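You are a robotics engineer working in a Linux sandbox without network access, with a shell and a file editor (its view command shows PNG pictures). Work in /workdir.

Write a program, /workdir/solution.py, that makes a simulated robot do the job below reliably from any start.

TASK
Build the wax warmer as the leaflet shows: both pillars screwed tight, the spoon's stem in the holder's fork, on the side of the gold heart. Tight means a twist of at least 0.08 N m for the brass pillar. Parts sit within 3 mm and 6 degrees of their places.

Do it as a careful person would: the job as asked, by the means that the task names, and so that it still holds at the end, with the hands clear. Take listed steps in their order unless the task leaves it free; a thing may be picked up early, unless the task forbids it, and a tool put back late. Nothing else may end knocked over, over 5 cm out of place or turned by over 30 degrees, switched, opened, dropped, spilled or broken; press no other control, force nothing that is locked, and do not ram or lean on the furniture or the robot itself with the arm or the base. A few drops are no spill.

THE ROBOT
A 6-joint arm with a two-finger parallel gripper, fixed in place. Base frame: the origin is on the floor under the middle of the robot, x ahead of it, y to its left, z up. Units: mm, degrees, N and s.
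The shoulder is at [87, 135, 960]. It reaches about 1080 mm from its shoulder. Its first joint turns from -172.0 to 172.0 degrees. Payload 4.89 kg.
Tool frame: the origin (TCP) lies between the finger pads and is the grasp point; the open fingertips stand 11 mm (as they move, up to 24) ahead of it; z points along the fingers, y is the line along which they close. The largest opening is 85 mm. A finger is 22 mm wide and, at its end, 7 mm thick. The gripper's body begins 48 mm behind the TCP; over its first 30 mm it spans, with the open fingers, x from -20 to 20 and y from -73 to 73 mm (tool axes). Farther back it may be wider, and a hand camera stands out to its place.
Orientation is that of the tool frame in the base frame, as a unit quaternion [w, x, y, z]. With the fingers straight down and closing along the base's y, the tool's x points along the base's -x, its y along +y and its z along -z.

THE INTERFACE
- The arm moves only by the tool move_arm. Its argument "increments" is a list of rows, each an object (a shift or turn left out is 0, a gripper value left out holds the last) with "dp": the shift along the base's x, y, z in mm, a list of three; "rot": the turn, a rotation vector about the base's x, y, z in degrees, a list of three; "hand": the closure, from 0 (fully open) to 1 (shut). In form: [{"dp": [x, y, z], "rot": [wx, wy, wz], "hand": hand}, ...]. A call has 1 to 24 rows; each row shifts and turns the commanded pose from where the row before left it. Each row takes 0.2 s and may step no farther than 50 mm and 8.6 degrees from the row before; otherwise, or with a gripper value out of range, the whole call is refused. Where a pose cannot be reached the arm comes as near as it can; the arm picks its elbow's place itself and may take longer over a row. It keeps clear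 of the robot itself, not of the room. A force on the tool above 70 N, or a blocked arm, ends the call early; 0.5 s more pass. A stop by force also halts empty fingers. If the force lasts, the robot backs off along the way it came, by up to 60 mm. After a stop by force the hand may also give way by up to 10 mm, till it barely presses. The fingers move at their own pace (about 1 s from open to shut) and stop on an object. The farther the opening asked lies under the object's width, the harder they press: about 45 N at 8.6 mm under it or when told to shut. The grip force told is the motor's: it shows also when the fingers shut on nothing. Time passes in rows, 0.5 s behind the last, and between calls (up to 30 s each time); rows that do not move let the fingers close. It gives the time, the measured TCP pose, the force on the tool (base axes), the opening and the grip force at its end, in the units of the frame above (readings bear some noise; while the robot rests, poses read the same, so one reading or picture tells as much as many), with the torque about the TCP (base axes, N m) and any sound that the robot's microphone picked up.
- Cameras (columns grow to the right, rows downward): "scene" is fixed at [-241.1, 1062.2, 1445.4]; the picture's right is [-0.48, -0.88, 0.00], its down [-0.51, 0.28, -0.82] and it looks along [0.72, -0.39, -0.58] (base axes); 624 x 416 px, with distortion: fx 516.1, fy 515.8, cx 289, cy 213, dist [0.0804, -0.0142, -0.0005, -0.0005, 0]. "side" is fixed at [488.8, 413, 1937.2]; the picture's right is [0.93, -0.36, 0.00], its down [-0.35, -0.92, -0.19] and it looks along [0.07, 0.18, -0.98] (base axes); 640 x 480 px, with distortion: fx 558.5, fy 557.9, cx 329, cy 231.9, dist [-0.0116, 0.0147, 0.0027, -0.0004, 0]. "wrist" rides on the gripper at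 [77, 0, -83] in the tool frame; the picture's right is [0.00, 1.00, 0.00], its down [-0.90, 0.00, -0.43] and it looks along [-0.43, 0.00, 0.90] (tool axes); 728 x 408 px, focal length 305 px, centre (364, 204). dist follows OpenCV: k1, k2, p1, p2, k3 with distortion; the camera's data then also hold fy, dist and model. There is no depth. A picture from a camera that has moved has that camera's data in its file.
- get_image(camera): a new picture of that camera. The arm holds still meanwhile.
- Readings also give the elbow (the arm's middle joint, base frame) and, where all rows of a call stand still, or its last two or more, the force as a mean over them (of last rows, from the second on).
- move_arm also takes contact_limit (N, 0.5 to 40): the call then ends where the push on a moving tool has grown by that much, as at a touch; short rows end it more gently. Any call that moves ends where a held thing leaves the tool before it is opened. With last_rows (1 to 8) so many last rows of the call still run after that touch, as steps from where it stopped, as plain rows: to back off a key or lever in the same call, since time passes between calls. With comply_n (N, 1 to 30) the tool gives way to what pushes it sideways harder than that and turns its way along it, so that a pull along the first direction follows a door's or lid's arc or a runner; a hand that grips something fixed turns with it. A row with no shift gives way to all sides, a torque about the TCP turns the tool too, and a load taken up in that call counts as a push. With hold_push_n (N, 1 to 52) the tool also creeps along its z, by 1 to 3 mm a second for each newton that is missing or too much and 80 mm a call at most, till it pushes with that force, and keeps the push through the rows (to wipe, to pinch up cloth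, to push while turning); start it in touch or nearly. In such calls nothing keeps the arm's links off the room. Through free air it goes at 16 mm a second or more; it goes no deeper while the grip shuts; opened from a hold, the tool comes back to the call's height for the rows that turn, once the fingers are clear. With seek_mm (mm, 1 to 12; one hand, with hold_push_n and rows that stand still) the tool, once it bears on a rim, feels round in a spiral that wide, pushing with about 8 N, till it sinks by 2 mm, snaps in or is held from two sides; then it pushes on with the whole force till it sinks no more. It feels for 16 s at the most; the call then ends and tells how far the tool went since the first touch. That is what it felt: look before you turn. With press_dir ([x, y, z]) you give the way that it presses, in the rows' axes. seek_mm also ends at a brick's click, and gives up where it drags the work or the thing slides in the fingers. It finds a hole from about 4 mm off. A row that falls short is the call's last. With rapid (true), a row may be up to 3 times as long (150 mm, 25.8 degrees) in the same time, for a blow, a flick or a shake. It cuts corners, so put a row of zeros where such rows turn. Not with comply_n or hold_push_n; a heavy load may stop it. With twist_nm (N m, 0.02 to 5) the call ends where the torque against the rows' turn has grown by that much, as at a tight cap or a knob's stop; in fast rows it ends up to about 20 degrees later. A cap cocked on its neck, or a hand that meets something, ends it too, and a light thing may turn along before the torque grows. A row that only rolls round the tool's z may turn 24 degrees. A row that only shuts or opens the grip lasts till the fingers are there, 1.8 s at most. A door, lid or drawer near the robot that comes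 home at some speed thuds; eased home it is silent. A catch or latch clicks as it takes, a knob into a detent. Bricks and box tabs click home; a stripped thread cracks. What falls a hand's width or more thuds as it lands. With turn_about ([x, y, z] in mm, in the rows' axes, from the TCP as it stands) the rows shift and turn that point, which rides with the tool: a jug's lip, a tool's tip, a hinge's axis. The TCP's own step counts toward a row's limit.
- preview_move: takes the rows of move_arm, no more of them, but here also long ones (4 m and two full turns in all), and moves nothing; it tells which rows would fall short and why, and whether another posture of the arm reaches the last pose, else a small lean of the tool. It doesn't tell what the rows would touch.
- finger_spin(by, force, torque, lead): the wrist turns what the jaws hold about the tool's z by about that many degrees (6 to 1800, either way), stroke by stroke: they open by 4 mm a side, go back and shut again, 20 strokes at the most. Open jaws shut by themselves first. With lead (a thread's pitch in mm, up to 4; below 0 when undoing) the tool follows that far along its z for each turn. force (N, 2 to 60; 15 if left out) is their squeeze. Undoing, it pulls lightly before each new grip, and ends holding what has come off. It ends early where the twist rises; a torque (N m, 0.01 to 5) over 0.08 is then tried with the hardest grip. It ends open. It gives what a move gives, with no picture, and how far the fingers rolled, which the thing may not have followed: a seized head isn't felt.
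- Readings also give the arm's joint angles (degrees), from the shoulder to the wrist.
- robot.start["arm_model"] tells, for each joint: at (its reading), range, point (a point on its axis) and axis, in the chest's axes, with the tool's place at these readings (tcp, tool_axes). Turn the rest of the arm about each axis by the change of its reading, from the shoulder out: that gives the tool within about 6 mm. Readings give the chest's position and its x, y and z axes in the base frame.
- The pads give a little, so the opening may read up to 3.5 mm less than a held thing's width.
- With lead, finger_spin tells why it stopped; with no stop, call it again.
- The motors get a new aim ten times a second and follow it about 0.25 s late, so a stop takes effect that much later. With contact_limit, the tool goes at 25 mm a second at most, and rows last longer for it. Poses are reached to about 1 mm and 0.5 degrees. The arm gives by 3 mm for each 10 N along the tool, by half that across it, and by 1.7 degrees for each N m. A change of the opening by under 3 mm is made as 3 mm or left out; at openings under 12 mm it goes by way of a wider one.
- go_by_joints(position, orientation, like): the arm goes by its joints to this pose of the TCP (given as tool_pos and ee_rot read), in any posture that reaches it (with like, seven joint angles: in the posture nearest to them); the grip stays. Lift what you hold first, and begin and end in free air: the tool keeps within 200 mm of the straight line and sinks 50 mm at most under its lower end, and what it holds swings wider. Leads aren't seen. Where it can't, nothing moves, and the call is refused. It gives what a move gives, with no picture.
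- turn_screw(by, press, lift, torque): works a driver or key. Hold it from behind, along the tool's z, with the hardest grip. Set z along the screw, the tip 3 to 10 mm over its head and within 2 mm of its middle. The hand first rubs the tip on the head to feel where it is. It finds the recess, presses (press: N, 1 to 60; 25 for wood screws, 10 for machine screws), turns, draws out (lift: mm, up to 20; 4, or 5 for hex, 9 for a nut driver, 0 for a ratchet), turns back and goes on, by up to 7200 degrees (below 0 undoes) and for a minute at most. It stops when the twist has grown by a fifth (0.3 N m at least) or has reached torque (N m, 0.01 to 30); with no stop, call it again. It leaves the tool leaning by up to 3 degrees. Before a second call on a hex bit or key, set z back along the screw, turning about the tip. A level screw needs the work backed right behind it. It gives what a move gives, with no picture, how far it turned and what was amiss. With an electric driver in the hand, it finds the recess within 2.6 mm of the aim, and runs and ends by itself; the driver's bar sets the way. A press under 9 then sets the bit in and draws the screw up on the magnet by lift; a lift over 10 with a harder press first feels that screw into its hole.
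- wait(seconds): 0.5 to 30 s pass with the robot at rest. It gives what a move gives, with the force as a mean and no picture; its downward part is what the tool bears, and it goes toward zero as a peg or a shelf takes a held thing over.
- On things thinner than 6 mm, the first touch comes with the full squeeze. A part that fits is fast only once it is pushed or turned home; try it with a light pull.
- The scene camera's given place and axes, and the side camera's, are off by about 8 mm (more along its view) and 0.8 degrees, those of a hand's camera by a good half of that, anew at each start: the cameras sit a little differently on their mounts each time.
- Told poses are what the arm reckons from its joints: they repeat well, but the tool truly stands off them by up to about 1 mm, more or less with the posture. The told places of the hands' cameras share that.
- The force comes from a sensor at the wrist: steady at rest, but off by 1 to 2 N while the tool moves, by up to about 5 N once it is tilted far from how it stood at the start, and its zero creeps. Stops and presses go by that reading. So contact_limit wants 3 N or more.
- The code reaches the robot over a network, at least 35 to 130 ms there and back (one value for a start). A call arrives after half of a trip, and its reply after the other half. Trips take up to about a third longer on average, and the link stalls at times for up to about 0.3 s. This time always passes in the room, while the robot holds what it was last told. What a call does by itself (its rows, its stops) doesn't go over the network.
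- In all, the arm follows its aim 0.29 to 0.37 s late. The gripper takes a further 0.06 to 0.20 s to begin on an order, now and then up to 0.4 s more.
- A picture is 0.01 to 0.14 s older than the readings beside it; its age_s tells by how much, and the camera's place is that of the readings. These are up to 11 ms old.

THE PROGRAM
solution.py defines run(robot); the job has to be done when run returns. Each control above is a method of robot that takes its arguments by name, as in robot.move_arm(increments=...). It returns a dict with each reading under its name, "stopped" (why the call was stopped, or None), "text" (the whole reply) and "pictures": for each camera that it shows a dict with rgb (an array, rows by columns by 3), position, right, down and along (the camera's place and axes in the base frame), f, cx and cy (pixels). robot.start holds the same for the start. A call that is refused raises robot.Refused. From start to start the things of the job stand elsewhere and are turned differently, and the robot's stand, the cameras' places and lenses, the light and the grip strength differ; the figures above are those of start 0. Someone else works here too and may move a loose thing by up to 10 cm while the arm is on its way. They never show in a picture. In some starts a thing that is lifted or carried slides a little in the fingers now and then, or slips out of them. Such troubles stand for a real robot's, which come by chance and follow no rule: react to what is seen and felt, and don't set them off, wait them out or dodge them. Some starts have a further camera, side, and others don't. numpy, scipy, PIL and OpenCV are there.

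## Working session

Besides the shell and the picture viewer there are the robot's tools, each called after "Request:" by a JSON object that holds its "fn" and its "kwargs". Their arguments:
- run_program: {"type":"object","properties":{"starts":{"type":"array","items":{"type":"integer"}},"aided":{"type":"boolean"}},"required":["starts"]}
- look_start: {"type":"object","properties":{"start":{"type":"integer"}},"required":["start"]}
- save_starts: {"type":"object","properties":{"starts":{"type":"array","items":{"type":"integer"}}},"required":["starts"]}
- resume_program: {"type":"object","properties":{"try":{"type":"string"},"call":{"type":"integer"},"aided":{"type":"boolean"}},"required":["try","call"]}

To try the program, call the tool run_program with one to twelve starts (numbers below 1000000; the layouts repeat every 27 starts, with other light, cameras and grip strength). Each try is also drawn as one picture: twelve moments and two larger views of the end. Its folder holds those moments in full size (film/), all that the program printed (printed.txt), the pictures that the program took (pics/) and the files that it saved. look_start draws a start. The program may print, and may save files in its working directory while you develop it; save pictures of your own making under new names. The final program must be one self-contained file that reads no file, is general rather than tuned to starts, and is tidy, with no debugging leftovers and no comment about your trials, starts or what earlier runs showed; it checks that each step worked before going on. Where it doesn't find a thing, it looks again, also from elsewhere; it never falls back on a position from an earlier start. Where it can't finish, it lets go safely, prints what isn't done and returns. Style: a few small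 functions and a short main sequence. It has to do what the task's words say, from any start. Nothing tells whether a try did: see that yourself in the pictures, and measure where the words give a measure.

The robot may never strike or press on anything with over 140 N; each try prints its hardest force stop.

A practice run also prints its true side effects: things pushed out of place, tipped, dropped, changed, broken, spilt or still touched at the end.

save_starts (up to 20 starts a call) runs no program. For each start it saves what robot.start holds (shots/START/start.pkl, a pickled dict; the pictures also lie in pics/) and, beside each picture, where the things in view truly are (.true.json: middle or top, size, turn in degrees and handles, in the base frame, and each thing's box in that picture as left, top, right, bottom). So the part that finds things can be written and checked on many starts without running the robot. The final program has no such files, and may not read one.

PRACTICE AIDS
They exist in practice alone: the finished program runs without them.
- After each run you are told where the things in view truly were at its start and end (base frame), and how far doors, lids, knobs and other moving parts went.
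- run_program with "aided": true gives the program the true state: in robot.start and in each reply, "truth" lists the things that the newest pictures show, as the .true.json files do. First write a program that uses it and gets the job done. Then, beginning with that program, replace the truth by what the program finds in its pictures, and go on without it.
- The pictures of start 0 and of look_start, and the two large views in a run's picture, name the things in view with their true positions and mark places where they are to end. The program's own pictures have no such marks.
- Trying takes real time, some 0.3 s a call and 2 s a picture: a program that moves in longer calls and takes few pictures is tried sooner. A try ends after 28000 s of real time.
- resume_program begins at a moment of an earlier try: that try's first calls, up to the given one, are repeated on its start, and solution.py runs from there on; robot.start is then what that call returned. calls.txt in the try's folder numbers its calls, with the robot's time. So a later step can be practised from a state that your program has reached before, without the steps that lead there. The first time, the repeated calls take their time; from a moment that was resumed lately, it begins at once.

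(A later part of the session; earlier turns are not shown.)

```bash
cd /workdir; cat src/b2_parts.py src/b3_sight.py
```

```text
# ---------------------------------------------------------------- the parts and the workplace

Grip = namedtuple("Grip", "tools worth width shut")
Mark = namedtuple("Mark", "colour points around least")  # where a colour stands out, and by how much at the least


def grip(width, holds, pitches, depths, shut=0, worth=0):
    """Ways to hold a part where it is this wide, as tool poses in its frame, and what each is worth.

    A hold is a frame midway between the pads, with z along the fingers and y across them; the first lies best.
    The fingers lean about y by a pitch, their tips reach past the hold by a depth, and they close to shut.
    """
    hold, pitch, depth = map(np.array, zip(*product(holds, pitches, depths)))
    tools = hold @ turn(Y, pitch) @ pose(np.outer(depth - fingertip(width), Z), np.zeros((len(depth), 3)))
    astray = abs(norm(spot(hold), axis=1) - norm(spot(holds[0])))
    return Grip(tools, worth + 3.5 * np.sqrt(depth) - 0.15 * astray, width, shut)


def steep(width, holds, shut=0):
    """Grips for turning a part over: from where a hold's x points, with the pads' lower corners under the hold."""
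    return [grip(width, [hold @ pose(depth * Z, -pitch * Y) @ pose(-11 * X) for hold in holds], [0], [0], shut,
                 worth=pitch + 3 * depth) for pitch in (50, 46, 42) for depth in (7, 5.5, 4, 2.5, 1.5)]


@dataclass(eq=False)
class Part:
    name: str
    looks: list  # (colour, pieces): outlines that show against their surroundings
    hidden: list = field(default_factory=list)  # pieces that take room but show no sure outline
    rests: tuple = (pose(),)  # how it may lie on a flat top, the usual way first
    enough: float = 0.42  # the share of its outline that shows at the least where it is there
    round: bool = False  # alike all round its z axis
    entry: float = 0  # how far above its place it may first touch
    grips: list = ()
    flips: list = ()  # grips for turning it over
    mark: Mark = None  # what only its upper side shows

    def __post_init__(self):
        self.pieces = [piece for _, pieces in self.looks for piece in pieces] + self.hidden
        self.corners = np.concatenate(self.pieces)
        self.middle = (self.corners.min(0) + self.corners.max(0)) / 2
        self.size = np.ptp(self.corners, axis=0).max()
        self.grips = [self.sifted(grip) for grip in self.grips]

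    def sifted(self, grip):
        """The grip without those tool poses at which the pads would come near a wider place."""
        x, y, z = apply(inv(grip.tools), self.corners).T
        keep = ~np.any((abs(x) < 13) & (abs(y) > grip.width / 2 + 0.5) & (z < fingertip(grip.width) + 2), 0)
        return grip._replace(tools=grip.tools[keep], worth=grip.worth[keep])


BASE = Part("base", [
    ("dark", prism(np.concatenate([circle(12, 0, x, y) for x in (-58, 58) for y in (-30.5, 30.5)]), -16, 0)),
    ("bright", paired(lathe([(4, 0), (4, 8), (2.9, 10)], 50))
     + [np.r_[circle(4.6, 0.3, x, -29.7), [(0, -41, 0.3)]] for x in (-4.4, 4.4)])])

LIGHT = Part(
    "tea light", [("pale", [circle(19, 16, count=36)])], lathe([(19, 0), (19, 16)]), enough=0.6, round=True, entry=5,
    grips=[grip(38, [turn(Z, spin) @ frame([0, 0, 11.5], -Z, X) for spin in range(0, 360, 15)],
                range(-45, 46, 15), (4.5, 2.5), shut=34.5)],
    flips=steep(38, [turn(Z, spin) @ frame([4, 0, 9], -Z, X) for spin in range(0, 360, 15)], shut=34.5),
    mark=Mark("dark", cloud(*[np.linspace(-1.5, 1.5, 7)] * 2, range(16, 22)), circle(7, 16, count=72), 0.004))  # wick

PITCH, THREAD = 1.25, 5.5  # of the studs, and how far above the base a pillar stands before it is turned
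CROSSWISE = [grip(width, [turn(Z, roll) @ frame([0, 0, z], X, side)
                          for z in heights for roll in range(-42, 43, 7) for side in (Z, -Z)],
                  range(-40, 41, 10), (7.5, 6, 4.5, 3), worth=worth)
             for width, heights, worth in ((15, (27, 21, 34, 15, 40), 0), (22.8, (53,), -7))]
ENDWISE = grip(65, [frame([0, y, 32.5], X, side) for y in (0, -6, 6) for side in (Y, -Y)],
               range(-40, 41, 8), (7, 5), worth=-12)
PILLAR = Part(
    "pillar", [("brass", lathe([(9.3, 0), (9.3, 2.2), (7.5, 5.5), (7.5, 49), (11.4, 52.5), (11.4, 55)])
                + lathe([(3.75, 55), (3.75, 63.3), (2.6, 65)]))],
    rests=(pose([-32, 0, 9.3], 87.7 * Y), pose()), round=True, entry=5, grips=[*CROSSWISE, ENDWISE])

PLATE = (tube(17.7, 24, [0]) + paired(tube(4.5, 11.5, [0], 50, 12) + box((22, 42), (-7, 7), [0]))
         + box((-6.3, 6.3), (-46.5, -22), [0])
         + prism([(-5, 22), (5, 22), (-8.8, 32), (8.8, 32), (-5.6, 40.7), (5.6, 40.7), (0, 46.4)], 0))
HOLDER = Part(
    "holder", [("brass", moved(pose(5 * Z), PLATE))],
    PLATE + moved(pose([0, -43.7, 0]), paired(box((3, 6.3), (-2.8, 2.8), (0, 12)))),
    entry=10, grips=[grip(48, [turn(Z, spin) @ frame([0, 0, 2.5], -Z, X) for spin in range(45, 360, 90)],
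                          range(-24, 25, 8), (6, 4, 2, 1)),
                     grip(23, [turn(Z, half) @ pose(50 * X, spin * Z) @ frame([0, 0, 2.5], -Z, side) for half in (0, 180)
                               for spin in (0, -20, 20) for side in (X, -X)], range(-32, 33, 8), (6, 4, 2), worth=-6)],
    flips=steep(23, [frame([50 * side, 0, 2.5], -Z, side * X) for side in (1, -1)]),
    mark=Mark("wine", *(cloud((-3.5, -2, 2, 3.5), y + np.linspace(-1.5, 1.5, 3), [5]) for y in (-42, -31)), 0.03))  # fork

SPOON = Part(
    "spoon", [("red", moved(turn(X, 90), lathe([(1.8, 20), (1.8, 55)])
                            + lathe([(3.7, 55), (6, 58), (6, 103), (4.3, 110)]))), ("wine", [circle(15.6)])],
    lathe([(8, -14), (17, -1.7)]) + lathe([(21, -1.7), (21, 0)]), rests=(pose([0, 0, 14], 4 * X),), entry=13,
    grips=[grip(12, [turn(Y, roll) @ frame([0, y, 0], -Z, side) for y in (-68, -80, -92)
                     for roll in range(-48, 49, 12) for side in (Y, -Y)], range(-30, 31, 10), (7, 5, 3.5, 2.3)),
           grip(42, [turn(Z, spin) @ frame([0, 0, -0.8], -Z, side) for spin in range(-45, 46, 15) for side in (Y, -Y)],
                range(-40, 41, 10), (6, 4, 2.5), worth=-5)],
    flips=steep(12, [turn(Y, roll) @ frame([0, -95, 0], -Z, -Y) for roll in range(-24, 25, 8)]),
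    mark=Mark("wine", circle(6, -1.5), circle(18.5), 0.18))  # wax

# The workplace, from the middle of the base's top: x along the studs, y away from the robot.
DESK, BOARD = -25, -16
BASE_HEIGHT = 775  # roughly, above the floor
STANDS = (box((-300, 300), (-95, 95), (DESK, BOARD))
          + paired(box((52, 79), (22, 51), (BOARD, -6)) + box((52, 79), (-51, -22), (BOARD, -6)))
          + moved(pose([165, 19, 0]), paired(box((35, 65), (-15, 16), (BOARD, -8))
                                             + box((-10, 10), (33, 44), (BOARD, -8))))
          + lathe([(24, BOARD), (24, 2)], 266, 55) + box((250, 282), (9, 18), (BOARD, 2))
          + lathe([(3, BOARD), (3, -8)], -220, 8) + lathe([(3, BOARD), (3, -8)], -151, 42))
BACKDROP = ([box((-610, -178), (y, 400), [1.4 * (y - 112)])[0] for y in range(105, 290, 7)]  # leaflet
            + box((-157, 15), (199, 400), (0, 31)) + box((-146, 6), (210, 400), (0, 43))  # note tray
            + lathe([(127, 0), (127, 60)], 185, 281) + lathe([(110, 0), (110, 105)], 185, 281)  # carousel
            + lathe([(55, 0), (55, 135)], 385, 276) + box((440, 700), (195, 400), (0, 45))  # pens, tape
            + box((-610, 700), (345, 500), (0, 150)))

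# ---------------------------------------------------------------- sight

# Weights on the logarithms of red, green and blue: steps in these sums are free of exposure and colour cast.
COLOURS = {"dark": (0, -0.3, 0), "bright": (0, 0.3, 0), "pale": (-0.75, 0, 1),
           "brass": (-0.5, 1.1, -0.6), "red": (1, -1.6, 0.6), "wine": (0.45, -0.9, 0.27)}

SURE, CLEAR, LIKELY, FAINT, NOTHING = 0.66, 0.55, 0.45, 0.35, 0.2  # shares of an outline that the pictures bear out


class View:
    """A picture, with its camera's pose and what is in the way: the fingers (with a margin in mm), and patches."""

    def __init__(self, picture, mount=pose(), fingers=(), margin=1):
        self.fingers = [ConvexHull(piece).equations - [0, 0, 0, margin] for piece in fingers]
        self.camera = frame(picture["position"], picture["along"], picture["right"]) @ mount
        self.focal, self.centre = picture["f"], np.array([picture["cx"], picture["cy"]])
        self.bulge = picture.get("dist", [0])[0]
        logs = cv2.GaussianBlur(np.log(np.float32(picture["rgb"]) + 12), (0, 0), 0.6)
        self.shades = {colour: logs @ np.float32(weights) for colour, weights in COLOURS.items()}
        glint = np.clip((cv2.blur(picture["rgb"][..., 1], (3, 3)) - 170.0) / 40, 0, 1)
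        closed = cv2.morphologyEx(self.shades["brass"], cv2.MORPH_CLOSE, disc(6))
        self.shades["brass"] += glint * (closed - self.shades["brass"])
        self.clear = np.pad(np.ones(np.subtract(logs.shape[:2], 8), np.float32), 4)

    def project(self, points):
        local = apply(inv(self.camera), points)
        flat = local[..., :2] / np.maximum(local[..., 2:], 5)
        return flat * (1 + self.bulge * np.sum(flat ** 2, -1, keepdims=True)) * self.focal + self.centre

    def shows(self, points):
        shown = sample(self.clear, self.project(points)) > 0.5
        for faces in self.fingers:
            near, far = (at @ faces[:, :3].T + faces[:, 3] for at in (spot(self.camera), points))
            crossing = near / (near - far + 1e-12)
            shown &= np.where(far < near, crossing, 0).max(-1) > np.where(far < near, 1, crossing).min(-1)
        return shown

    def cover(self, pieces, margin=4):
        for piece in pieces:
            hull = cv2.convexHull(np.int32(self.project(piece)))
            cv2.fillConvexPoly(self.clear, hull, 0)
            cv2.polylines(self.clear, [hull], True, 0, 2 * margin)
        return self

    def outline(self, pieces):
        """Points on the pieces' joint silhouette, their pixels, and the outward normals there."""
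        points = np.concatenate(pieces)
        pixels = self.project(points)
        corner, size = pixels.min(0) - 4, np.ptp(pixels, axis=0) + 8
        zoom = min(3, 1200 / size.max())
        inside = np.zeros(np.int32(size[::-1] * zoom) + 1, np.uint8)
        drawn, ends, done = np.float32((pixels - corner) * zoom), [], 0
        for piece in pieces:
            hull = done + cv2.convexHull(drawn[done:done + len(piece)], returnPoints=False)[:, 0]
            cv2.fillConvexPoly(inside, np.int32(drawn[hull] * 16), 1, shift=4)
            ends += zip(hull, [*hull[1:], hull[0]])
            done += len(piece)
        first, last = np.transpose(ends)
        run = np.r_[0, np.cumsum(norm(pixels[last] - pixels[first], axis=1))]
        edge, part = np.divmod(np.interp(np.arange(0.1, run[-1], 2), run, np.arange(len(run))), 1)
        first, last = first[np.int32(edge)], last[np.int32(edge)]
        normals = (pixels[last] - pixels[first]) @ [[0, -1], [1, 0]]
        normals /= norm(normals, axis=1, keepdims=True) + 1e-9
        points = points[first] + part[:, None] * (points[last] - points[first])
        pixels = self.project(points)
        keep = ~sample(inside, (pixels + np.multiply.outer([0.8, 2], normals) - corner) * zoom).any(0)
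        return points[keep], pixels[keep], normals[keep]

    def edges(self, colour, pixels, normals, reach):
        """How far along each normal the colour ends, and how plain that edge is (0 to 1)."""
        offsets = np.arange(-reach - 1, reach + 1.1, 0.25)
        profiles = sample(self.shades[colour], pixels[:, None] + offsets[:, None] * normals[:, None])
        slopes = -4 * gaussian_filter1d(profiles, 2.5, axis=1, order=1, mode="nearest")
        best = np.argmax(slopes * np.exp(-0.4 * (offsets / reach) ** 2), axis=1)
        return offsets[best], np.clip(slopes[np.arange(len(best)), best] / 0.04 - 0.3, 0, 1)


def disc(radius):
    return cv2.getStructuringElement(cv2.MORPH_ELLIPSE, (2 * radius + 1,) * 2)


def sample(image, pixels):
    return map_coordinates(image, [pixels[..., 1], pixels[..., 0]], order=1)


def fit(views, part, guess, slack=(30, 30), reaches=(8, 6, 4, 3, 2, 2), calibrate=False):
    """Moves the part from the guess (slack: mm, degrees) till its outlines lie on the pictures' edges.

    Returns its pose and the share of its outline that is borne out. With calibrate, the views' cameras
    move as well, all alike on their mounts. The unknowns are the part's shift and turn, the camera's,
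    and for each outline how much blur swells it.
    """
    T, swells = guess, np.eye(len(part.looks))
    stiffness = 1 / np.r_[np.repeat([*slack, *((10, 2) if calibrate else (1e-4, 1e-4))], 3), [0.4] * len(swells)]
    for reach in reaches:
        middle, rows = spot(T, part.middle), []
        for view in views:
            for swell, (colour, pieces) in zip(swells, part.looks):
                points, pixels, normals = view.outline(moved(T, pieces))
                local = apply(inv(view.camera), points)
                pull = np.c_[view.focal * normals, np.sum(normals * (view.centre - pixels), 1)] / local[:, 2:]
                push = pull @ view.camera[:3, :3].T
                rows.append(np.c_[push, np.radians(np.cross(points - middle, push)),
                                  -pull, -np.radians(np.cross(local, pull)), np.tile(swell, (len(points), 1)),
                                  np.transpose(view.edges(colour, pixels, normals, reach)), view.shows(points)])
        rows = np.concatenate(rows)
        J, (offsets, plain, clear) = rows[:, :-3], rows[:, -3:].T
        strayed, step = np.zeros((2, len(stiffness)))
        strayed[:6] = np.r_[middle - spot(guess, part.middle), turn_of(T @ inv(guess))]
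        for scale in reach * np.array([1, 0.5, 0.3, 0.3]):
            weights = clear * plain / (1 + ((offsets - J @ step) / scale) ** 2) ** 2 / reach
            step = np.linalg.solve(J.T * weights @ J + np.diag(stiffness ** 2),
                                   J.T * weights @ offsets - stiffness ** 2 * strayed)
        T = pose(middle + step[:3], step[3:6]) @ pose(-middle) @ T
        for view in views if calibrate else []:
            view.camera = view.camera @ pose(step[6:9], step[9:12])
    return T, np.sum(clear * plain * (np.abs(offsets - J @ step) < 1)) / np.sum(np.maximum(clear, 0.1))


def sightings(views, part, rest, floor, places):
    """Yields poses at which the part, at this rest on the floor, looks like the pictures: the best first.

    The places are a grid of points on the floor, in its frame and 2 mm apart.
    """
    height = np.concatenate(moved(rest, part.looks[0][1]))[:, 2].mean()
    points = apply(floor, places + height * Z)
    pixels = [view.project(points) for view in views]
    weights = [view.shows(points) / norm(points - spot(view.camera), axis=-1) ** 12 for view in views]
    total = np.sum(weights, 0)
    yaws = np.arange(0, 360, 360 if part.round and rest[2, 2] > 0.9 else 10)
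    scores = np.zeros((len(yaws), *total.shape), np.float32)
    for colour, pieces in part.looks:
        plan = sum(sample(view.shades[colour], at) * weight for view, at, weight in zip(views, pixels, weights))
        plan = plan / np.maximum(total, 1e-60)
        plan = np.float32(np.where(total > 0, plan, np.median(plan[total > 0])))
        for score, yaw in zip(scores, yaws):
            inside = np.zeros((131, 131), np.float32)
            for piece in moved(turn(Z, yaw) @ rest, pieces):
                cv2.fillConvexPoly(inside, cv2.convexHull(np.int32(piece[:, :2] * 8 + 65 * 16)), 1, shift=4)
            inside, around = (mask / mask.sum() for mask in (inside, cv2.dilate(inside, disc(4)) - inside))
            mean, square = (cv2.filter2D(plan ** power, -1, (inside + around) / 2) for power in (1, 2))
            score += cv2.filter2D(plan, -1, inside - around) / np.sqrt(square - mean ** 2 + 0.05 ** 2)
    best = scores.max(0) * (total > 0)
    while best.max() > 0:
        cell = np.unravel_index(np.argmax(best), best.shape)
        yield floor @ pose(places[cell], yaws[np.argmax(scores[:, *cell])] * Z) @ rest
        best[norm(places - places[cell], axis=-1) < 10 + part.size / 5] = 0


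def upside_down(views, part, lies):
    """Whether the part, whose outline fits this pose, lacks the mark of its upper side."""
    if part.mark is None:
        return False
    shades = [[sample(view.shades[part.mark.colour], view.project(apply(lies, points))).max()
               for points in (part.mark.points, part.mark.around)] for view in views]
    say('  mark', np.subtract(*np.mean(shades, 0)) * 100)  #dev
    return np.subtract(*np.mean(shades, 0)) < part.mark.least


def grid(xs, ys):
    return np.stack(np.meshgrid(np.arange(*xs, 2.0), np.arange(*ys, 2.0), [0]), -1)[:, :, 0]


def best_fit(views, part, guess, tries=14):
    """Like fit, but also from poses round the best one so far, some of them turned end for end."""
    random = np.random.default_rng(0)
    best, best_support = guess, 0
    for k in range(tries):
        middle = spot(best, part.middle)
        shake = random.normal(0, [4, 4, 4, 14, 14, 4]) * (k > 1)
        start = pose(middle + shake[:3], shake[3:]) @ turn(Z, 180 * (k % 4 == 1)) @ pose(-middle) @ best
        T, support = fit(views, part, start, reaches=(10, 8, 6, 4, 3, 3, 2, 2)[3 * (k % 3 == 0):])
        if support > best_support and abs(T[2, 2] - guess[2, 2]) < 0.7 and abs(T[2, 3] - guess[2, 3]) < 30:
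            best, best_support = T, support
    return best, best_support


def search(views, part, *floors):
    """The part's likeliest pose on these floors (a frame and its places), and the share of its outline borne out."""
    best = None, 0
    for guess in chain(*[islice(sightings(views, part, rest, *floor), 5) for floor in floors for rest in part.rests]):
        showing = [view for view in views if view.shows(apply(guess, [part.middle]))[0]] or views
        best = max(best, best_fit(showing, part, guess), key=lambda found: found[1])
        if best[1] > SURE:
            break
    return best
```

```bash
cd /workdir; cat src/c_arm.py src/d_room.py
```

```text
# ---------------------------------------------------------------- the arm

class Kinematics:
    """The arm's joints, from the model that the robot gives of itself."""

    def __init__(self, start):
        model = start["arm_model"]
        self.live = [i for i, axis in enumerate(model["axis"]) if np.any(axis)]
        self.rest, self.range, self.axes, points = (
            np.array(model[key])[self.live] for key in ("at", "range", "axis", "point"))
        self.points = points + start["chest position"]
        self.tool = frame(np.add(model["tcp"], start["chest position"]),
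                          model["tool_axes"][2], model["tool_axes"][0])

    def forward(self, joints):
        """Tool poses, and each joint's point and axis, for a stack of joint angles."""
        T, points, axes = np.eye(4), [], []
        for point, axis, change in zip(self.points, self.axes, (joints - self.rest).T):
            T = T @ pose(point) @ turn(axis, change) @ pose(-point)
            points.append(spot(T, point))
            axes.append(T[:, :3, :3] @ axis)
        return T @ self.tool, np.stack(points, 1), np.stack(axes, 1)

    def inverse(self, goals):
        """Joint angles for a stack of tool poses, and which of them lie well within reach."""
        goals = np.asarray(goals)
        bearing = lambda T: np.degrees(np.arctan2(T[..., 1, 3], T[..., 0, 3]))
        joints = np.tile([0.0, 45, 70, 110, 90, 0], (len(goals), 1))
        joints[:, 0] = bearing(goals) - 7
        for step in range(25):
            T, points, axes = self.forward(joints)
            if step == 0:
                side = np.swapaxes(T[:, :3, :3], 1, 2) @ goals[:, :3, :3]
                joints[:, 5] = np.degrees(np.arctan2(side[:, 1, 0] - side[:, 0, 1], side[:, 0, 0] + side[:, 1, 1]))
                continue
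            error = np.c_[spot(goals) - spot(T), 200 * np.radians(turn_of(goals @ inv(T)))]
            J = np.concatenate([np.cross(axes, spot(T)[:, None] - points), 200 * axes], 2)
            change = np.linalg.solve(J @ np.swapaxes(J, 1, 2) + 25 * np.eye(6), J @ error[..., None])
            joints += np.clip(np.degrees(change[..., 0]), -20, 20)
            joints[:, 2] = np.maximum(joints[:, 2], 8)
        joints[:, 5] = (joints[:, 5] + 180) % 360 - 180
        low, high = self.range[:, 0] + [5, 5, 14, 5, 0, 5], self.range[:, 1] - 5
        low[4], high[4] = 28, 140  # beyond these the wrist lines up, or the hand meets the forearm
        return joints, (norm(error, axis=1) < 0.5) & np.all((low < joints) & (joints < high), 1)

    def drawn_in(self, tools):
        """The tool poses, brought a little nearer where the arm would have to stretch out fully."""
        tools = np.array(tools)
        for _ in range(5):
            tools[self.inverse(tools)[0][:, 2] < 15, :2, 3] *= 0.995
        return tools


class Arm:
    """Moves the tool, and keeps its commanded pose (aim) and the last readings."""

    def __init__(self, robot):
        self.robot, self.kin = robot, Kinematics(robot.start)
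        self.note(robot.start)

    def note(self, reply):
        w, x, y, z = reply["ee_rot"]
        self.aim = self.tool = pose(reply["tool_pos"], Rotation.from_quat([x, y, z, w]).as_rotvec(degrees=True))
        self.reply, self.opening = reply, reply["opening"]

    def move(self, *goals, step=45, opening=None, **options):
        """Goes through these poses along straight lines; False if the arm stopped or fell short."""
        rows, last = [], self.aim
        for goal in goals:
            shift, swing = spot(goal) - spot(last), turn_of(goal @ inv(last))
            count = int(np.ceil(max(norm(shift) / step, norm(swing) / 8.3, 1)))
            rows += [{"dp": (shift / count).tolist(), "rot": (swing / count).tolist()}] * count
            last = goal
        if opening is not None:
            rows[0] = {**rows[0], "hand": float(np.clip(1 - opening / 85, 0, 1))}
        for first in range(0, len(rows), 24):
            batch = rows[first:first + 24]
            if any(goal is not self.aim for goal in goals):
                if "would fall short" in (preview := self.robot.preview_move(increments=batch)):
                    raise Trouble(preview["text"])
            self.note(self.robot.move_arm(increments=batch, **options))
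            if self.reply["stopped"] or any(key.startswith("out of reach") for key in self.reply):
                'contact_limit' in options or 'seek_mm' in options or say('   halt', brief(self.reply))  #dev
                return False
        self.aim = last
        return True

    def go(self, *goals, **options):
        if not self.move(*goals, **options):
            raise Trouble(self.reply["stopped"] or "it is out of reach")

    def route(self, goal):
        """Poses from the aim to the goal with the joints turning evenly, never below the straight line."""
        (first, last), _ = self.kin.inverse([self.aim, goal])
        for count in range(2, 200):
            path = self.kin.forward(np.linspace(first, last, count))[0]
            path[:, 2, 3] = np.maximum(path[:, 2, 3], np.linspace(self.aim[2, 3], goal[2, 3], count))
            path[0], path[-1] = self.aim, goal
            if (norm(np.diff(spot(path), axis=0), axis=1).max() < 38
                    and norm(turn_of(path[1:] @ inv(path[:-1])), axis=1).max() < 8.2):
                return path
        raise Trouble("there is no way to that pose")

    def grip(self, opening):
        self.move(self.aim, opening=opening)
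        return self.opening

    def press(self, **help):
        """Pushes down lightly with what the hand holds."""
        self.note(self.robot.move_arm(increments=[{"dp": [0, 0, 0]}] * 8, hold_push_n=7, press_dir=[0, 0, -1], **help))

    def settle(self, seconds=0.5):
        self.note(self.robot.wait(seconds=seconds))


# ---------------------------------------------------------------- room for the hand

CAMERA = frame([77, 0, -84], [-0.431, 0, 0.902], Y)
BODY = (box((-22, 22), (-45, 45), (-100, -45)) + box((63, 100), (-25, 25), (-117, -80))
        + box((-56, 66), (-19, 19), (-121, -82)) + prism(circle(43, count=8), -90, -190))
WRIST = np.concatenate([circle(radius, z, count=10) for radius, z in ((90, 0), (80, -60), (45, -110))])
GAPS = {11: 0, 5: -5}  # how much wider than a part the fingers open to take it, and what that is worth
RELEASE = 22  # and to let it go
OPEN = 85
MARGINS = {1: 0, 2: 4, 4: 8, 7: 10, 12: 11}  # room round the hand in mm, and what it is worth
Plan = namedtuple("Plan", "worth grasp goal grip opening", defaults=[-np.inf] + [None] * 4)


def hand(*openings):
    """Points all over the gripper, in the tool frame."""
    pieces = BODY + [piece for opening in openings for piece in fingers(opening)]
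    lines = [np.linspace(piece[:, None], piece[None], 6).reshape(-1, 3) for piece in pieces]
    return np.unique(np.concatenate(lines).round(1), axis=0)


def backed(tool, distance=40):
    """The tool drawn back from what it holds: half upwards, half along its fingers."""
    way = Z - tool[..., :3, 2]
    tool = tool.copy()
    tool[..., :3, 3] += distance * way / norm(way, axis=-1, keepdims=True)
    return tool


def lean(tools):
    """What it costs to have the fingers lean from the vertical."""
    tilt = angle(tools[..., :3, 2], -Z)
    return np.where(tilt < 75, (tilt / 25) ** 2, np.inf)


class Room:
    """How high things stand round the site, on a millimetre grid, once for each of the margins."""

    def __init__(self, kin, site, pieces):
        self.kin, self.to_grid = kin, pose([750, 600, 0]) @ inv(site)
        heights = np.full((1100, 1500), DESK, np.float32)
        for piece in sorted(moved(self.to_grid, pieces), key=lambda piece: piece[:, 2].max()):
            cv2.fillConvexPoly(heights, cv2.convexHull(np.int32(piece[:, :2].round())), float(piece[:, 2].max()))
        self.heights = {margin: cv2.dilate(heights, disc(margin)) for margin in MARGINS}

    def sunk(self, points, margin):
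        """For each of a stack of point sets, how deep it lies under the heights."""
        x, y, z = apply(self.to_grid, points).T
        return np.max(self.heights[margin][np.int32(y + 0.5).clip(0, 1099), np.int32(x + 0.5).clip(0, 1499)] - z, 0)

    def body(self, tools, points):
        """The points (tool frame) and the wrist at each tool pose, and whether the arm gets there."""
        joints, reached = self.kin.inverse(tools)
        wrist = (self.kin.forward(joints)[1][:, 3:5, None] + WRIST).reshape(len(tools), -1, 3)
        return np.concatenate([apply(tools, points), wrist], 1), reached

    def ease(self, tools, points):
        """How well each tool pose would do: roomy and upright is good, and -inf stands for not at all."""
        ease = np.full(len(tools), -np.inf)
        free = np.flatnonzero((lean(tools) < np.inf) & (self.sunk(apply(tools, points[points[:, 2] > 5]), 1) < 0))
        for batch in np.array_split(free, len(free) // 200 + 1) if len(free) else []:
            (low, reached), (high, left) = (self.body(T, points) for T in (tools[batch], backed(tools[batch])))
            swept = np.concatenate([low, 0.7 * low + 0.3 * high], 1)
            for margin, worth in MARGINS.items():
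                ease[batch[reached & left & (self.sunk(swept, margin) < 0)]] = worth
        return ease - lean(tools)

    def plan(self, part, lies, goal, tried, grips=None):
        """The best way to take the part, as it lies, to the goal. Grasps like those tried before count for less."""
        goals = goal @ turn(Z, np.arange(0, 360, 15 if part.round else 360))
        best, roomy = Plan(), max(MARGINS.values())
        for grip, gap in product(grips or part.grips, GAPS):
            takes, worth = lies @ grip.tools, grip.worth + GAPS[gap]
            for change in (inv(grasp) @ grip.tools for grasp in tried):
                worth -= 2.5 * (norm(spot(change), axis=1) + norm(turn_of(change), axis=1) / 2 < 8)
            to_come = roomy - np.min([lean(goal @ grip.tools) for goal in goals], 0)
            hopeful = worth + roomy - lean(takes) + to_come > best.worth
            worth[~hopeful] = -np.inf
            worth[hopeful] += self.ease(takes[hopeful], hand(grip.width, grip.width + gap))
            points = hand(grip.width, grip.width + RELEASE)
            for k in np.argsort(-worth - to_come)[:30]:
                if worth[k] + to_come[k] > best.worth:
                    total = worth[k] + self.ease(goals @ grip.tools[k], points)
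                    if total.max() > best.worth:
                        best = Plan(total.max(), grip.tools[k], goals[np.argmax(total)], grip, grip.width + gap)
        return best
```

```bash
cd /workdir; cat src/e_job.py
```

```text
# ---------------------------------------------------------------- looking about

ATTEMPTS = 15  # rounds of looking and acting, for each part
Thing = namedtuple("Thing", "part lies")
EVERYWHERE, NEARBY = grid((-480, 520), (-310, 260)), grid((-140, 140), (-140, 140))


def pieces_of(things):
    return [piece for part, lies in things for piece in moved(lies, part.pieces)]


def tidied(part, lies):
    """The pose with a round part's x axis pointing down, or away from the robot where the part stands upright."""
    return frame(spot(lies), lies[:3, 2], spot(lies) * [1, 1, 0] / 4000 - Z) if part.round else lies


def apart(part, lies, goal):
    """How far the part is from the goal, in mm and in degrees."""
    swing = angle(lies[:3, 2], goal[:3, 2]) if part.round else norm(turn_of(lies @ inv(goal)))
    return np.array([norm(spot(lies, part.middle) - spot(goal, part.middle)), swing])


class Workplace:
    """Knows where the base and the parts are, and moves the hand among them."""

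    def __init__(self, robot, missing):
        self.robot, self.arm, self.mount = robot, Arm(robot), pose()
        self.missing, self.built, self.loose, self.held = list(missing), [], [], None
        scene = View(robot.start["pictures"]["scene"]).camera
        middle = spot(scene) + scene[:3, 2] * (BASE_HEIGHT - scene[2, 3]) / scene[2, 2]
        self.set_base(frame(middle, Z, np.cross(middle, Z)))

    def set_base(self, base):
        base = frame(spot(base), Z, base[:3, 0])
        self.built = [Thing(part, base @ inv(self.base) @ lies) for part, lies in self.built]
        self.base, self.site = base, base @ turn(Z, 180 * (base[:3, 1] @ spot(base) < 0))
        self.remap()

    def remap(self, *more):
        fixed = moved(self.site, STANDS + BACKDROP + BASE.pieces)
        self.room = Room(self.arm.kin, self.site, fixed + pieces_of([*self.built, *self.loose, *more]))

    def travel(self, goal, opening=None):
        """Takes the hand, and what it holds, to the goal, over whatever stands in the way."""
        bulk = np.concatenate([hand(self.arm.opening), *pieces_of([self.held] if self.held else [])])
        path = self.arm.route(goal)
        lifts = maximum_filter1d(self.room.sunk(self.room.body(path, bulk)[0], 12) + 12, 3).clip(0)
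        path = list(self.arm.kin.drawn_in([raised(tool, lift) for tool, lift in zip(path, lifts)]))
        up, down = path[:1] * 2 * int(lifts[0] > 0), [path[-1], goal] * int(lifts[-1] > 0)
        self.arm.go(*up, *path[1:], *down, opening=opening, step=20 if self.held else 45)

    def picture(self):
        self.arm.settle()
        return View(self.robot.get_image(camera="wrist")["pictures"]["wrist"], self.mount,
                    moved(self.arm.tool, fingers(self.arm.opening)), 1 if spot(self.mount).any() else 7)

    def look(self, target, distance, yaw=0, pitch=25):
        """A picture of the target from about this far; with no yaw, from the robot's side."""
        tools = np.array([
            pose(target, turn_of(self.site)) @ turn(Z, 180 + yaw * share) @ turn(X, 188 - pitch - flatter)
            @ pose(-distance * farther * Z) @ turn(X, -8) @ inv(CAMERA)
            for flatter, farther, share in product((0, -10, 8, 16, 24, 32), (1, 1.25, 1.5), (1, 0.7, 0.4))])
        points, reached = self.room.body(tools, hand(OPEN))
        free = reached & (self.room.sunk(points, 12) < -12)
        if not free.any():
            raise Trouble("there is no room to look from")
        self.travel(tools[np.argmax(free)], OPEN)
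        return self.picture()

    def overview(self, yaw=0):
        places = (-280, -110), (-100, 20), (0, -130), (120, 20), (280, -110)
        return [self.look(spot(self.site, [x, y, BOARD]), 380, yaw) for x, y in places]

    def spot_base(self, near):
        """The base's rough pose. Two pictures must agree on it, which rules out its prints on the leaflet."""
        views = [self.look(spot(near, side * X), 400) for side in (-90, 90)]
        for guess in islice(sightings(views, BASE, pose(), near, EVERYWHERE), 5):
            (first, support), (second, more) = (best_fit([view], BASE, guess) for view in views)
            say('base first', support, more, spot(first), turn_of(first), apart(BASE, first, second))  #dev
            if min(support, more) > LIKELY and all(apart(BASE, first, second) < [30, 12]):
                return first if support > more else second
        raise Trouble("the base is not there")

    def calibrate(self):
        """Finds the base's exact pose and how the camera sits on the hand, from pictures all round the base."""
        ways = (100, 25), (45, 48), (0, 17), (-45, 48), (-100, 25)
        views = self.overview() + [self.look(spot(self.base), 200, *way) for way in ways]
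        told = views[0].camera @ inv(self.mount)
        base, support = fit([view.cover(pieces_of(self.built)) for view in views], BASE, self.base,
                            reaches=(12, 10, 8, 6, 4, 3, 2, 2, 2), calibrate=True)
        if support < LIKELY:
            raise Trouble("the pictures of the base do not agree")
        self.mount = inv(told) @ views[0].camera
        self.set_base(base)
        say('base', support, spot(base), turn_of(base), 'mount', spot(self.mount), turn_of(self.mount), err(BASE, base))  #dev

    def find_base(self):
        for near in [self.site @ pose([x, y, 0]) for x in (0, 250, -250) for y in (-80, -220)]:
            with suppress(Trouble):
                self.set_base(self.spot_base(near))
                return self.calibrate()
        raise Trouble("the base is nowhere to be seen")

    def sight_base(self, views, *things):
        """Corrects the base's pose from these pictures, if it shows round the things and what is built."""
        views = [view.cover(pieces_of([*self.built, *things]), 2) for view in views]
        base, support = fit(views, BASE, self.base, (0.3, 0.1), (5, 3, 2, 2))
        say('  base now', support, rel(self.base, base), err(BASE, base))  #dev
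        if support > FAINT:
            self.set_base(base)

    def survey(self, yaw):
        """Notes the likeliest place of each part that is still missing, on the desk or fallen on the warmer."""
        views = [view.cover(pieces_of(self.built), 1) for view in self.overview(yaw)]
        support = fit(views, BASE, self.base, (0.3, 0.1), (3, 2))[1]  #dev
        say('  base in survey', support)  #dev
        if fit(views, BASE, self.base, (0.3, 0.1), (3, 2))[1] < FAINT:
            self.find_base()
        views = [view.cover(moved(self.site, BACKDROP), 1) for view in views]
        floors = [(raised(self.site, z), places) for z, places in ((BOARD, EVERYWHERE), (20, NEARBY), (55, NEARBY))]
        self.loose = []
        for part in sorted(self.missing, key=[SPOON, HOLDER, LIGHT, PILLAR].index):
            lies, support = search(views, part, *floors)
            say('  survey', part.name, support, err(part, lies))  #dev
            if support > FAINT:
                self.loose.append(Thing(part, lies))
            if support > CLEAR:
                views = [view.cover(moved(lies, part.pieces), 1) for view in views]
        self.remap()

    def inspect(self, part, guess, attempt):
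        """From close pictures at the guess: the part's pose and whether it is upside down; None if it isn't there."""
        self.remap(Thing(part, guess))
        views = [self.look(spot(guess, part.middle), 195, yaw, 33) for yaw in (-70, 15 * (attempt % 3 - 1), 70)]
        lies, support = best_fit(views, part, guess)
        if support > part.enough and norm(spot(lies) - spot(self.base)) < 90:
            self.sight_base(views, Thing(part, lies))
        say('  inspect', part.name, support, err(part, lies), rel(self.base, lies))  #dev
        return (tidied(part, lies), upside_down(views, part, lies)) if support > part.enough else None

    def find(self, part, guess, attempt):
        """Inspects the part: at the guess, or else wherever one of its kind lies. Attempts vary the view."""
        if guess is not None and (seen := self.inspect(part, guess, attempt)):
            return seen
        self.survey((0, 40, -40)[attempt % 3])
        alike = [thing for thing in self.loose if thing.part is part]
        for thing in sorted(alike, key=lambda thing: norm(spot(thing.lies) - spot(self.base)), reverse=attempt % 3 == 2):
            if seen := self.inspect(*thing, attempt):
                self.loose = [other for other in self.loose if other is not thing]
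                return seen
        raise Trouble("it is nowhere to be seen")


# ---------------------------------------------------------------- handling the parts

class Job(Workplace):
    def spare(self, part):
        """A pose in which the part lies on a free patch of the desk, in front of the board."""
        patches = np.array([self.site @ pose([x, -175, DESK]) for x in (0, -140, 140, -280, 280)])
        free = self.room.sunk(apply(patches, grid((-70, 70), (-60, 60)).reshape(-1, 3) + Z), 12) < 0
        lies = turn(Z, -90 * part.round) @ part.rests[0]
        return patches[np.argmax(free)] @ pose(-spot(lies, part.middle) * [1, 1, 0]) @ lies

    def take(self, part, lies, plan):
        self.travel(backed(lies @ plan.grasp), plan.opening)
        now, support = fit([self.picture()], part, lies, (0.3, 0.3), (4, 3, 2, 2))
        say('  last look', support, rel(lies, now))  #dev
        if support < NOTHING or apart(part, now, lies)[0] > 3:
            raise Trouble("it has moved")
        tool = now @ plan.grasp
        if not self.arm.move(tool, step=4, contact_limit=6) and norm(spot(self.arm.tool) - spot(tool)) > 2.5:
            raise Trouble("something is in the fingers' way")
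        self.arm.grip(plan.grip.shut)
        say('  gripped', rel(tool, self.arm.tool), brief(self.arm.reply))  #dev
        if abs(self.arm.opening - plan.grip.width + 1) > 3.5:
            raise Trouble("the fingers did not close on it as they should")
        self.held = Thing(part, inv(plan.grasp))
        self.remap()
        self.arm.go(backed(tool), step=10)

    def sight_held(self, view):
        """Sees how the part sits in the fingers, where it may have slid or swung."""
        part, lies = self.held
        best = fit([view], part, self.arm.tool @ lies, (1, 2))
        if best[1] < SURE:
            pads = pose((fingertip(self.arm.opening) - 5) * Z)
            slid = max((fit([view], part, self.arm.tool @ pads @ turn(Y, swing) @ turn(X, roll) @ inv(pads) @ lies, (2, 6))
                        for swing in range(-100, 101, 10) for roll in range(-60, 61, 30)), key=lambda found: found[1])
            best = slid if slid[1] > best[1] + 0.08 else best
        say('  in hand', best[1], rel(lies, inv(self.arm.tool) @ best[0]), 'prior', err(part, self.arm.tool @ lies), 'fit', err(part, best[0]))  #dev
        if best[1] < FAINT:
            raise Trouble("it does not show in the fingers")
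        self.held = Thing(part, inv(self.arm.tool) @ best[0])
        self.sight_base([view], Thing(part, best[0]))

    def line_up(self, goal):
        """Hovers with the held part squarely over the goal, and gives the tool's pose for the goal."""
        place, height = inv(self.base) @ goal, self.held.part.entry + 14
        for _ in range(3):
            self.travel(raised(goal @ inv(self.held.lies), height))
            self.sight_held(self.picture())
            goal = self.base @ place
            tool = goal @ inv(self.held.lies)
            if all(apart(self.held.part, self.arm.tool @ self.held.lies, raised(goal, height)) < [6, 5]):
                self.arm.go(raised(tool, height - 6), step=3, contact_limit=6)
                return tool
            if self.room.ease(raised(tool, 3)[None], hand(self.arm.opening))[0] == -np.inf:
                break
        raise Trouble("it has slid too far in the fingers")

    def seat(self, tool):
        """Lowers the held part into its seat; where it bears on a rim, lets it give way, and then feels round."""
        self.arm.move(raised(tool, -5), step=1, contact_limit=4)
        say('  lowered', rel(tool, self.arm.tool, True), brief(self.arm.reply))  #dev
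        self.arm.press(comply_n=2)
        say('  pressed', rel(tool, self.arm.tool, True), brief(self.arm.reply))  #dev
        if self.arm.tool[2, 3] > tool[2, 3] + 2:
            self.arm.press(seek_mm=4)
            say('  sought', rel(tool, self.arm.tool, True), brief(self.arm.reply))  #dev
        self.let_go()

    def lay_down(self, goal):
        """Lays the held part on the desk, as nearly in this pose as the hand allows, and gives its pose there."""
        part, lies = self.held
        yaws, pitches = np.transpose(list(product(range(-135, 181, 45), range(-90, 91, 3))))
        tools = turn(Z, yaws) @ goal @ inv(lies) @ turn(Y, pitches)
        topple = -0.7 * abs(pitches)[:, None] * tools[:, :3, 2]  # set down on its edge, it falls towards the hand
        tools[:, :3, 3] += spot(goal, part.middle) - spot(tools @ lies, part.middle) - topple
        tools[:, 2, 3] += self.site[2, 3] + DESK - apply(tools @ lies, part.corners)[..., 2].min(1)
        worth = self.room.ease(tools, hand(self.arm.opening)) - abs(pitches) / 2 - abs(yaws) / 15
        if worth.max() == -np.inf:
            raise Trouble("there is no room to lay it down")
        tool = tools[np.argmax(worth)]
        self.travel(raised(tool, 60))
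        self.arm.move(raised(tool, -6), step=3, contact_limit=4)
        say('  laid down', yaws[np.argmax(worth)], pitches[np.argmax(worth)], rel(tool, self.arm.tool, True), brief(self.arm.reply))  #dev
        self.let_go()
        return tool @ lies

    def let_go(self):
        self.arm.grip(min(self.arm.opening + RELEASE, OPEN))
        self.held = None
        self.arm.move(*self.arm.kin.drawn_in([backed(self.arm.aim)]), step=15)

    def free_hand(self):
        """After a mishap: sets down what the hand still holds, and draws back."""
        self.arm.settle(1.5)
        if self.held and self.arm.opening > 2:
            with suppress(Trouble):
                self.lay_down(self.spare(self.held.part))
                return
            self.arm.settle(1.5)
            if self.arm.opening > 2:
                self.arm.move(raised(self.arm.aim, self.site[2, 3] + DESK - self.arm.aim[2, 3]), step=3, contact_limit=4)
        self.let_go()

    def bring(self, part, lies, goal, tried, upturned):
        """Puts the part at the goal, or turns it over; if that is awkward, puts it where it is easier to take.

        Gives the pose in which it should now be.
        """
        self.remap()
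        spare, detour = self.spare(part), Plan()
        plan = self.room.plan(part, lies, lies, tried, part.flips) if upturned else self.room.plan(part, lies, goal, tried)
        if plan.worth < 15 and norm(spot(lies) - spot(spare)) > 40:
            detour = self.room.plan(part, lies, spare, tried)
        best = max(plan, detour, key=lambda plan: plan.worth)
        if best.grasp is None:
            raise Trouble("there is no room for the hand")
        say('  plan', [plan.worth, detour.worth], 'tilt', angle((lies @ best.grasp)[:3, 2], -Z), angle((best.goal @ best.grasp)[:3, 2], -Z), 'open', best.opening, 'grasp', spot(best.grasp), 'tool x', best.grasp[:3, 0])  #dev
        tried.append(best.grasp)
        self.remap(Thing(part, lies))
        self.take(part, lies, best)
        meddle(self, best)  #dev
        if best is detour:
            return self.lay_down(detour.goal)
        if upturned:
            return self.lay_down(spare @ turn(Y, 180))
        self.seat(self.line_up(plan.goal))
        return goal

    def tighten(self, pillar):
        """Screws down the pillar that stands on its stud, in this pose, till the twist rises."""
        tool = pose(spot(pillar, 66 * Z), turn_of(self.site)) @ frame([0, 0, 0], -Z, -Y)
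        self.travel(raised(tool, 40), 34)
        self.arm.settle()
        self.arm.go(tool, step=4, contact_limit=5)
        for _ in range(3):
            self.arm.note(self.robot.finger_spin(by=1800, force=20, torque=0.25, lead=PITCH))
            say('  spun', rel(tool, self.arm.tool, True), brief(self.arm.reply))  #dev
            if "twist" in (self.arm.reply["stopped"] or ""):
                self.arm.go(raised(self.arm.aim, 45), step=15)
                return
        raise Trouble("it does not get tight")

    def install(self, part, place):
        """Works on the part till the pictures show it in its place, and a pillar is tight."""
        guess, tried, tight, mishap = None, [], part is not PILLAR, False
        for attempt in range(ATTEMPTS):
            say(part.name, attempt)  #dev
            try:
                lies, upturned = self.find(part, guess, attempt)
                upturned = upturned and (mishap or attempt > 1)
                guess = goal = self.base @ pose(place)
                start = raised(goal, THREAD * (part is PILLAR))
                if tight and not upturned and all(apart(part, lies, goal) < [2.5, 4.5]):
                    self.built.append(Thing(part, goal))
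                    self.missing.remove(part)
                    self.remap()
                    return
                if part is PILLAR and all(apart(part, lies, start) < [9, 12]):
                    self.tighten(start)
                    tight = True
                else:
                    tight = part is not PILLAR
                    guess = self.bring(part, lies, start, tried, upturned)
            except (Trouble, self.robot.Refused) as trouble:
                print(f"The {part.name}: {trouble}.")
                mishap = True
                with suppress(Trouble, self.robot.Refused):
                    self.free_hand()
        raise Trouble(f"the {part.name} will not go into its place")


STEPS = [(LIGHT, [0, 0, -5]), (PILLAR, [50, 0, 0]), (PILLAR, [-50, 0, 0]), (HOLDER, [0, 0, 55]), (SPOON, [0, 0, 61.7])]


def run(robot):
    robot = spy(robot)  #dev
    job = Job(robot, [part for part, _ in STEPS])
    try:
        job.find_base()
        for part, place in STEPS:
            job.install(part, place)
        print("The wax warmer is built.")
    except (Trouble, robot.Refused) as trouble:
        print(f"Not done: {', '.join(part.name for part in job.missing)} ({trouble}).")
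    with suppress(Trouble, robot.Refused):
        job.travel(raised(job.arm.aim, 80))
    summary()  #dev
```

```bash
cd /workdir; cat src/x_dev.py; cat sm.py; cat ln.sh; ls runs | tail -30
```

```text
import pickle, sys
np.set_printoptions(precision=2,suppress=True,linewidth=250)
DEV={'n':0,'truth':{},'job':None,'calls':0}
def say(*a):
    _print(f"[{DEV['calls']}/p{DEV['n']}]",*[('%.2f'%x if isinstance(x,float) else np.array(x) if isinstance(x,list) else x) for x in a],file=open('log.txt','a'),flush=True)
def brief(o):
    return ' | '.join(l for l in o['text'].split('\n') if not l.startswith(('chest','elbow','joints allow','ee_rot','joint angles','tool_pos','mean force','wrist_torque','time')))[:330].replace('the force on the tool changed by as much as was asked; the commanded pose now lies on the row\'s line, as far along as the tool got','CONTACT')
def rel(A,B,world=False):
    D=inv(A)@B
    if world: return 'd%s r%s'%((spot(B)-spot(A)).round(1),turn_of(B@inv(A)).round(1))
    return 'd%s r%s'%(spot(D).round(1),turn_of(D).round(1))
def err(part,T):
    if T is None: return 'none'
    c=[t for t in DEV['truth'].values() if part.name in t['name'] and (part is not SPOON or 'holder' not in t['name'])]
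    if not c: return 'at%s'%spot(T,part.middle).round(0)
    t=min(c,key=lambda t:norm(spot(T,part.middle)-t['centre'])+1e-3*(DEV['n']-t['n'])+5*(t['n']!=DEV['n']))
    return 'e%s tilt %.0f/%.0f'%((spot(T,part.middle)-t['centre']).round(1),angle(T[:3,2],Z),t['tilt'])
class spy:
    def __init__(s,r): s.r=r; s.start=r.start; s.Refused=r.Refused
    def __getattr__(s,name):
        def f(**k):
            o=getattr(s.r,name)(**k); DEV['calls']+=1
            if name=='get_image':
                DEV['n']+=1
                for t in o.get('truth',[]): t['n']=DEV['n']; DEV['truth'][t['name'],tuple(t['centre'])]=t
                j=sys._getframe(1).f_locals.get('self')
                if j is not None:
                    d=dict(o,tool=j.arm.tool,opening=j.arm.opening,mount=j.mount,base=j.base,site=j.site,held=j.held and (j.held.part.name,j.held.lies),
                       built=[(p.name,T) for p,T in j.built],loose=[(p.name,T) for p,T in j.loose],who=[sys._getframe(i).f_code.co_name for i in (2,3)])
                    pickle.dump(d,open(f"p{DEV['n']}.pkl",'wb'))
            elif name=='finger_spin': pass
            elif any(k.startswith(('sound','heard')) for k in o): say('   SOUND',brief(o))
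            return o
        return f
_print=print
def print(*a): say('!!',*a); _print(*[str(x)[:110] for x in a])
def summary(): _print('calls',DEV['calls'],'pics',DEV['n'])

DROPS={}
def meddle(job,plan):
    part=job.held.part
    if DROPS.get(part.name,0)<=0: return
    DROPS[part.name]-=1; rng=np.random.default_rng(int(job.arm.reply['time']*100)); go=job.arm.go
    def cut(*goals,**k):
        n=max(1,int(len(goals)*rng.uniform(.1,1.05))); say('  DROP',part.name,n,len(goals),spot(inv(job.base)@goals[min(n,len(goals))-1]@job.held.lies).round())
        rows=[];last=job.arm.aim
        for i,g in enumerate(goals[:n+1]):
            c=int(np.ceil(max(norm(spot(g)-spot(last))/20,norm(turn_of(g@inv(last)))/8.3,1)))
            rows+=[dict(dp=((spot(g)-spot(last))/c).tolist(),rot=(turn_of(g@inv(last))/c).tolist(),**({'hand':float(max(0,1-(job.arm.opening+8)/85))} if i>=n-1 else {}))]*c; last=g
        for f in range(0,len(rows),24): job.arm.note(job.robot.move_arm(increments=rows[f:f+24]))
        job.held=None; raise Trouble('dropped on purpose')
    job.arm.go=cut
    try: job.travel(raised(plan.goal@plan.grasp,part.entry+14))
    finally: job.arm.go=go

"""summary of a run's logs"""
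import sys,glob,re,numpy as np
def short(l): return re.sub(r'force: [^|]*\||finger_force: [^|]*\|?|; the commanded pose.*|tool x.*|stopped in row \d+: ','',l.rstrip())[:175]
for d in sorted(glob.glob(f'/workdir/runs/{sys.argv[1]}_start*'),key=lambda d:int(d.split('start')[1])):
    L=open(d+'/log.txt').readlines(); s=d.split('start')[1]
    if len(sys.argv)>2:
        if s in sys.argv[2].split(','):
            for l in L:
                if re.search(sys.argv[3] if len(sys.argv)>3 else 'inspect|plan|in hand|lowered|pressed|sought|laid|!!|halt|SOUND',l): print(short(l))
        continue
    att=[l.split('] ')[1].strip() for l in L if re.search(r'\] (tea light|pillar|holder|spoon) \d+$',l)]
    n=[a for a,b in zip(att,att[1:]+[' 0']) if b.endswith(' 0')]
    f=lambda pat:[float(m.group(1)) for l in L if (m:=re.search(pat,l))]
    ins=[q for q in f(r'inspect \D+ ([\d.]+) ')]
    print(s,'rounds',''.join(a.split()[-1] for a in n),'| min insp %.2f'%min([q for q in ins if q>.45]+[1]),'rej',[q for q in ins if q<=.45],'| last look %.2f'%min(f(r'last look ([\d.]+)')+[1]),'| hand %.2f'%min(f(r'in hand ([\d.]+)')+[1]),'| survey %.2f'%min(f(r'survey \D+ ([\d.]+) ')+[1]),'| base %.2f'%min(f(r'base in survey ([\d.]+)')+[1]),'| seeks',sum('sought' in l for l in L),'staged',sum('laid' in l for l in L),'minplan %.0f'%min([max(map(float,m.group(1).split())) for l in L if (m:=re.search(r'plan \[(.*?)\]',l))]+[99]))
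python3 sm.py $1 $2 "${3:-inspect|!!|plan|laid|mark}" | sed -E 's/ r\[[^]]*\]//; s/grasp.*//; s/opening: //; s/stopped in row.*//; s/^\[[0-9]+\///; s/ +/ /g' | cut -c1-100 | awk '/inspect/{printf "\n%s",$0;next}{sub(/^p[0-9]+\]/,"");printf " |%s",$0}' | cut -c1-210; echo
019_start8
019_start9
020_start13
020_start6
021_start14
021_start15
021_start16
021_start17
021_start18
021_start19
021_start20
021_start21
021_start22
021_start23
021_start24
021_start25
022_start18
022_start26
022_start5
022_start9
023_start5
024_start1
024_start12
024_start7
025_start12
025_start2
025_start7
026_start11
026_start4
026_start7
```

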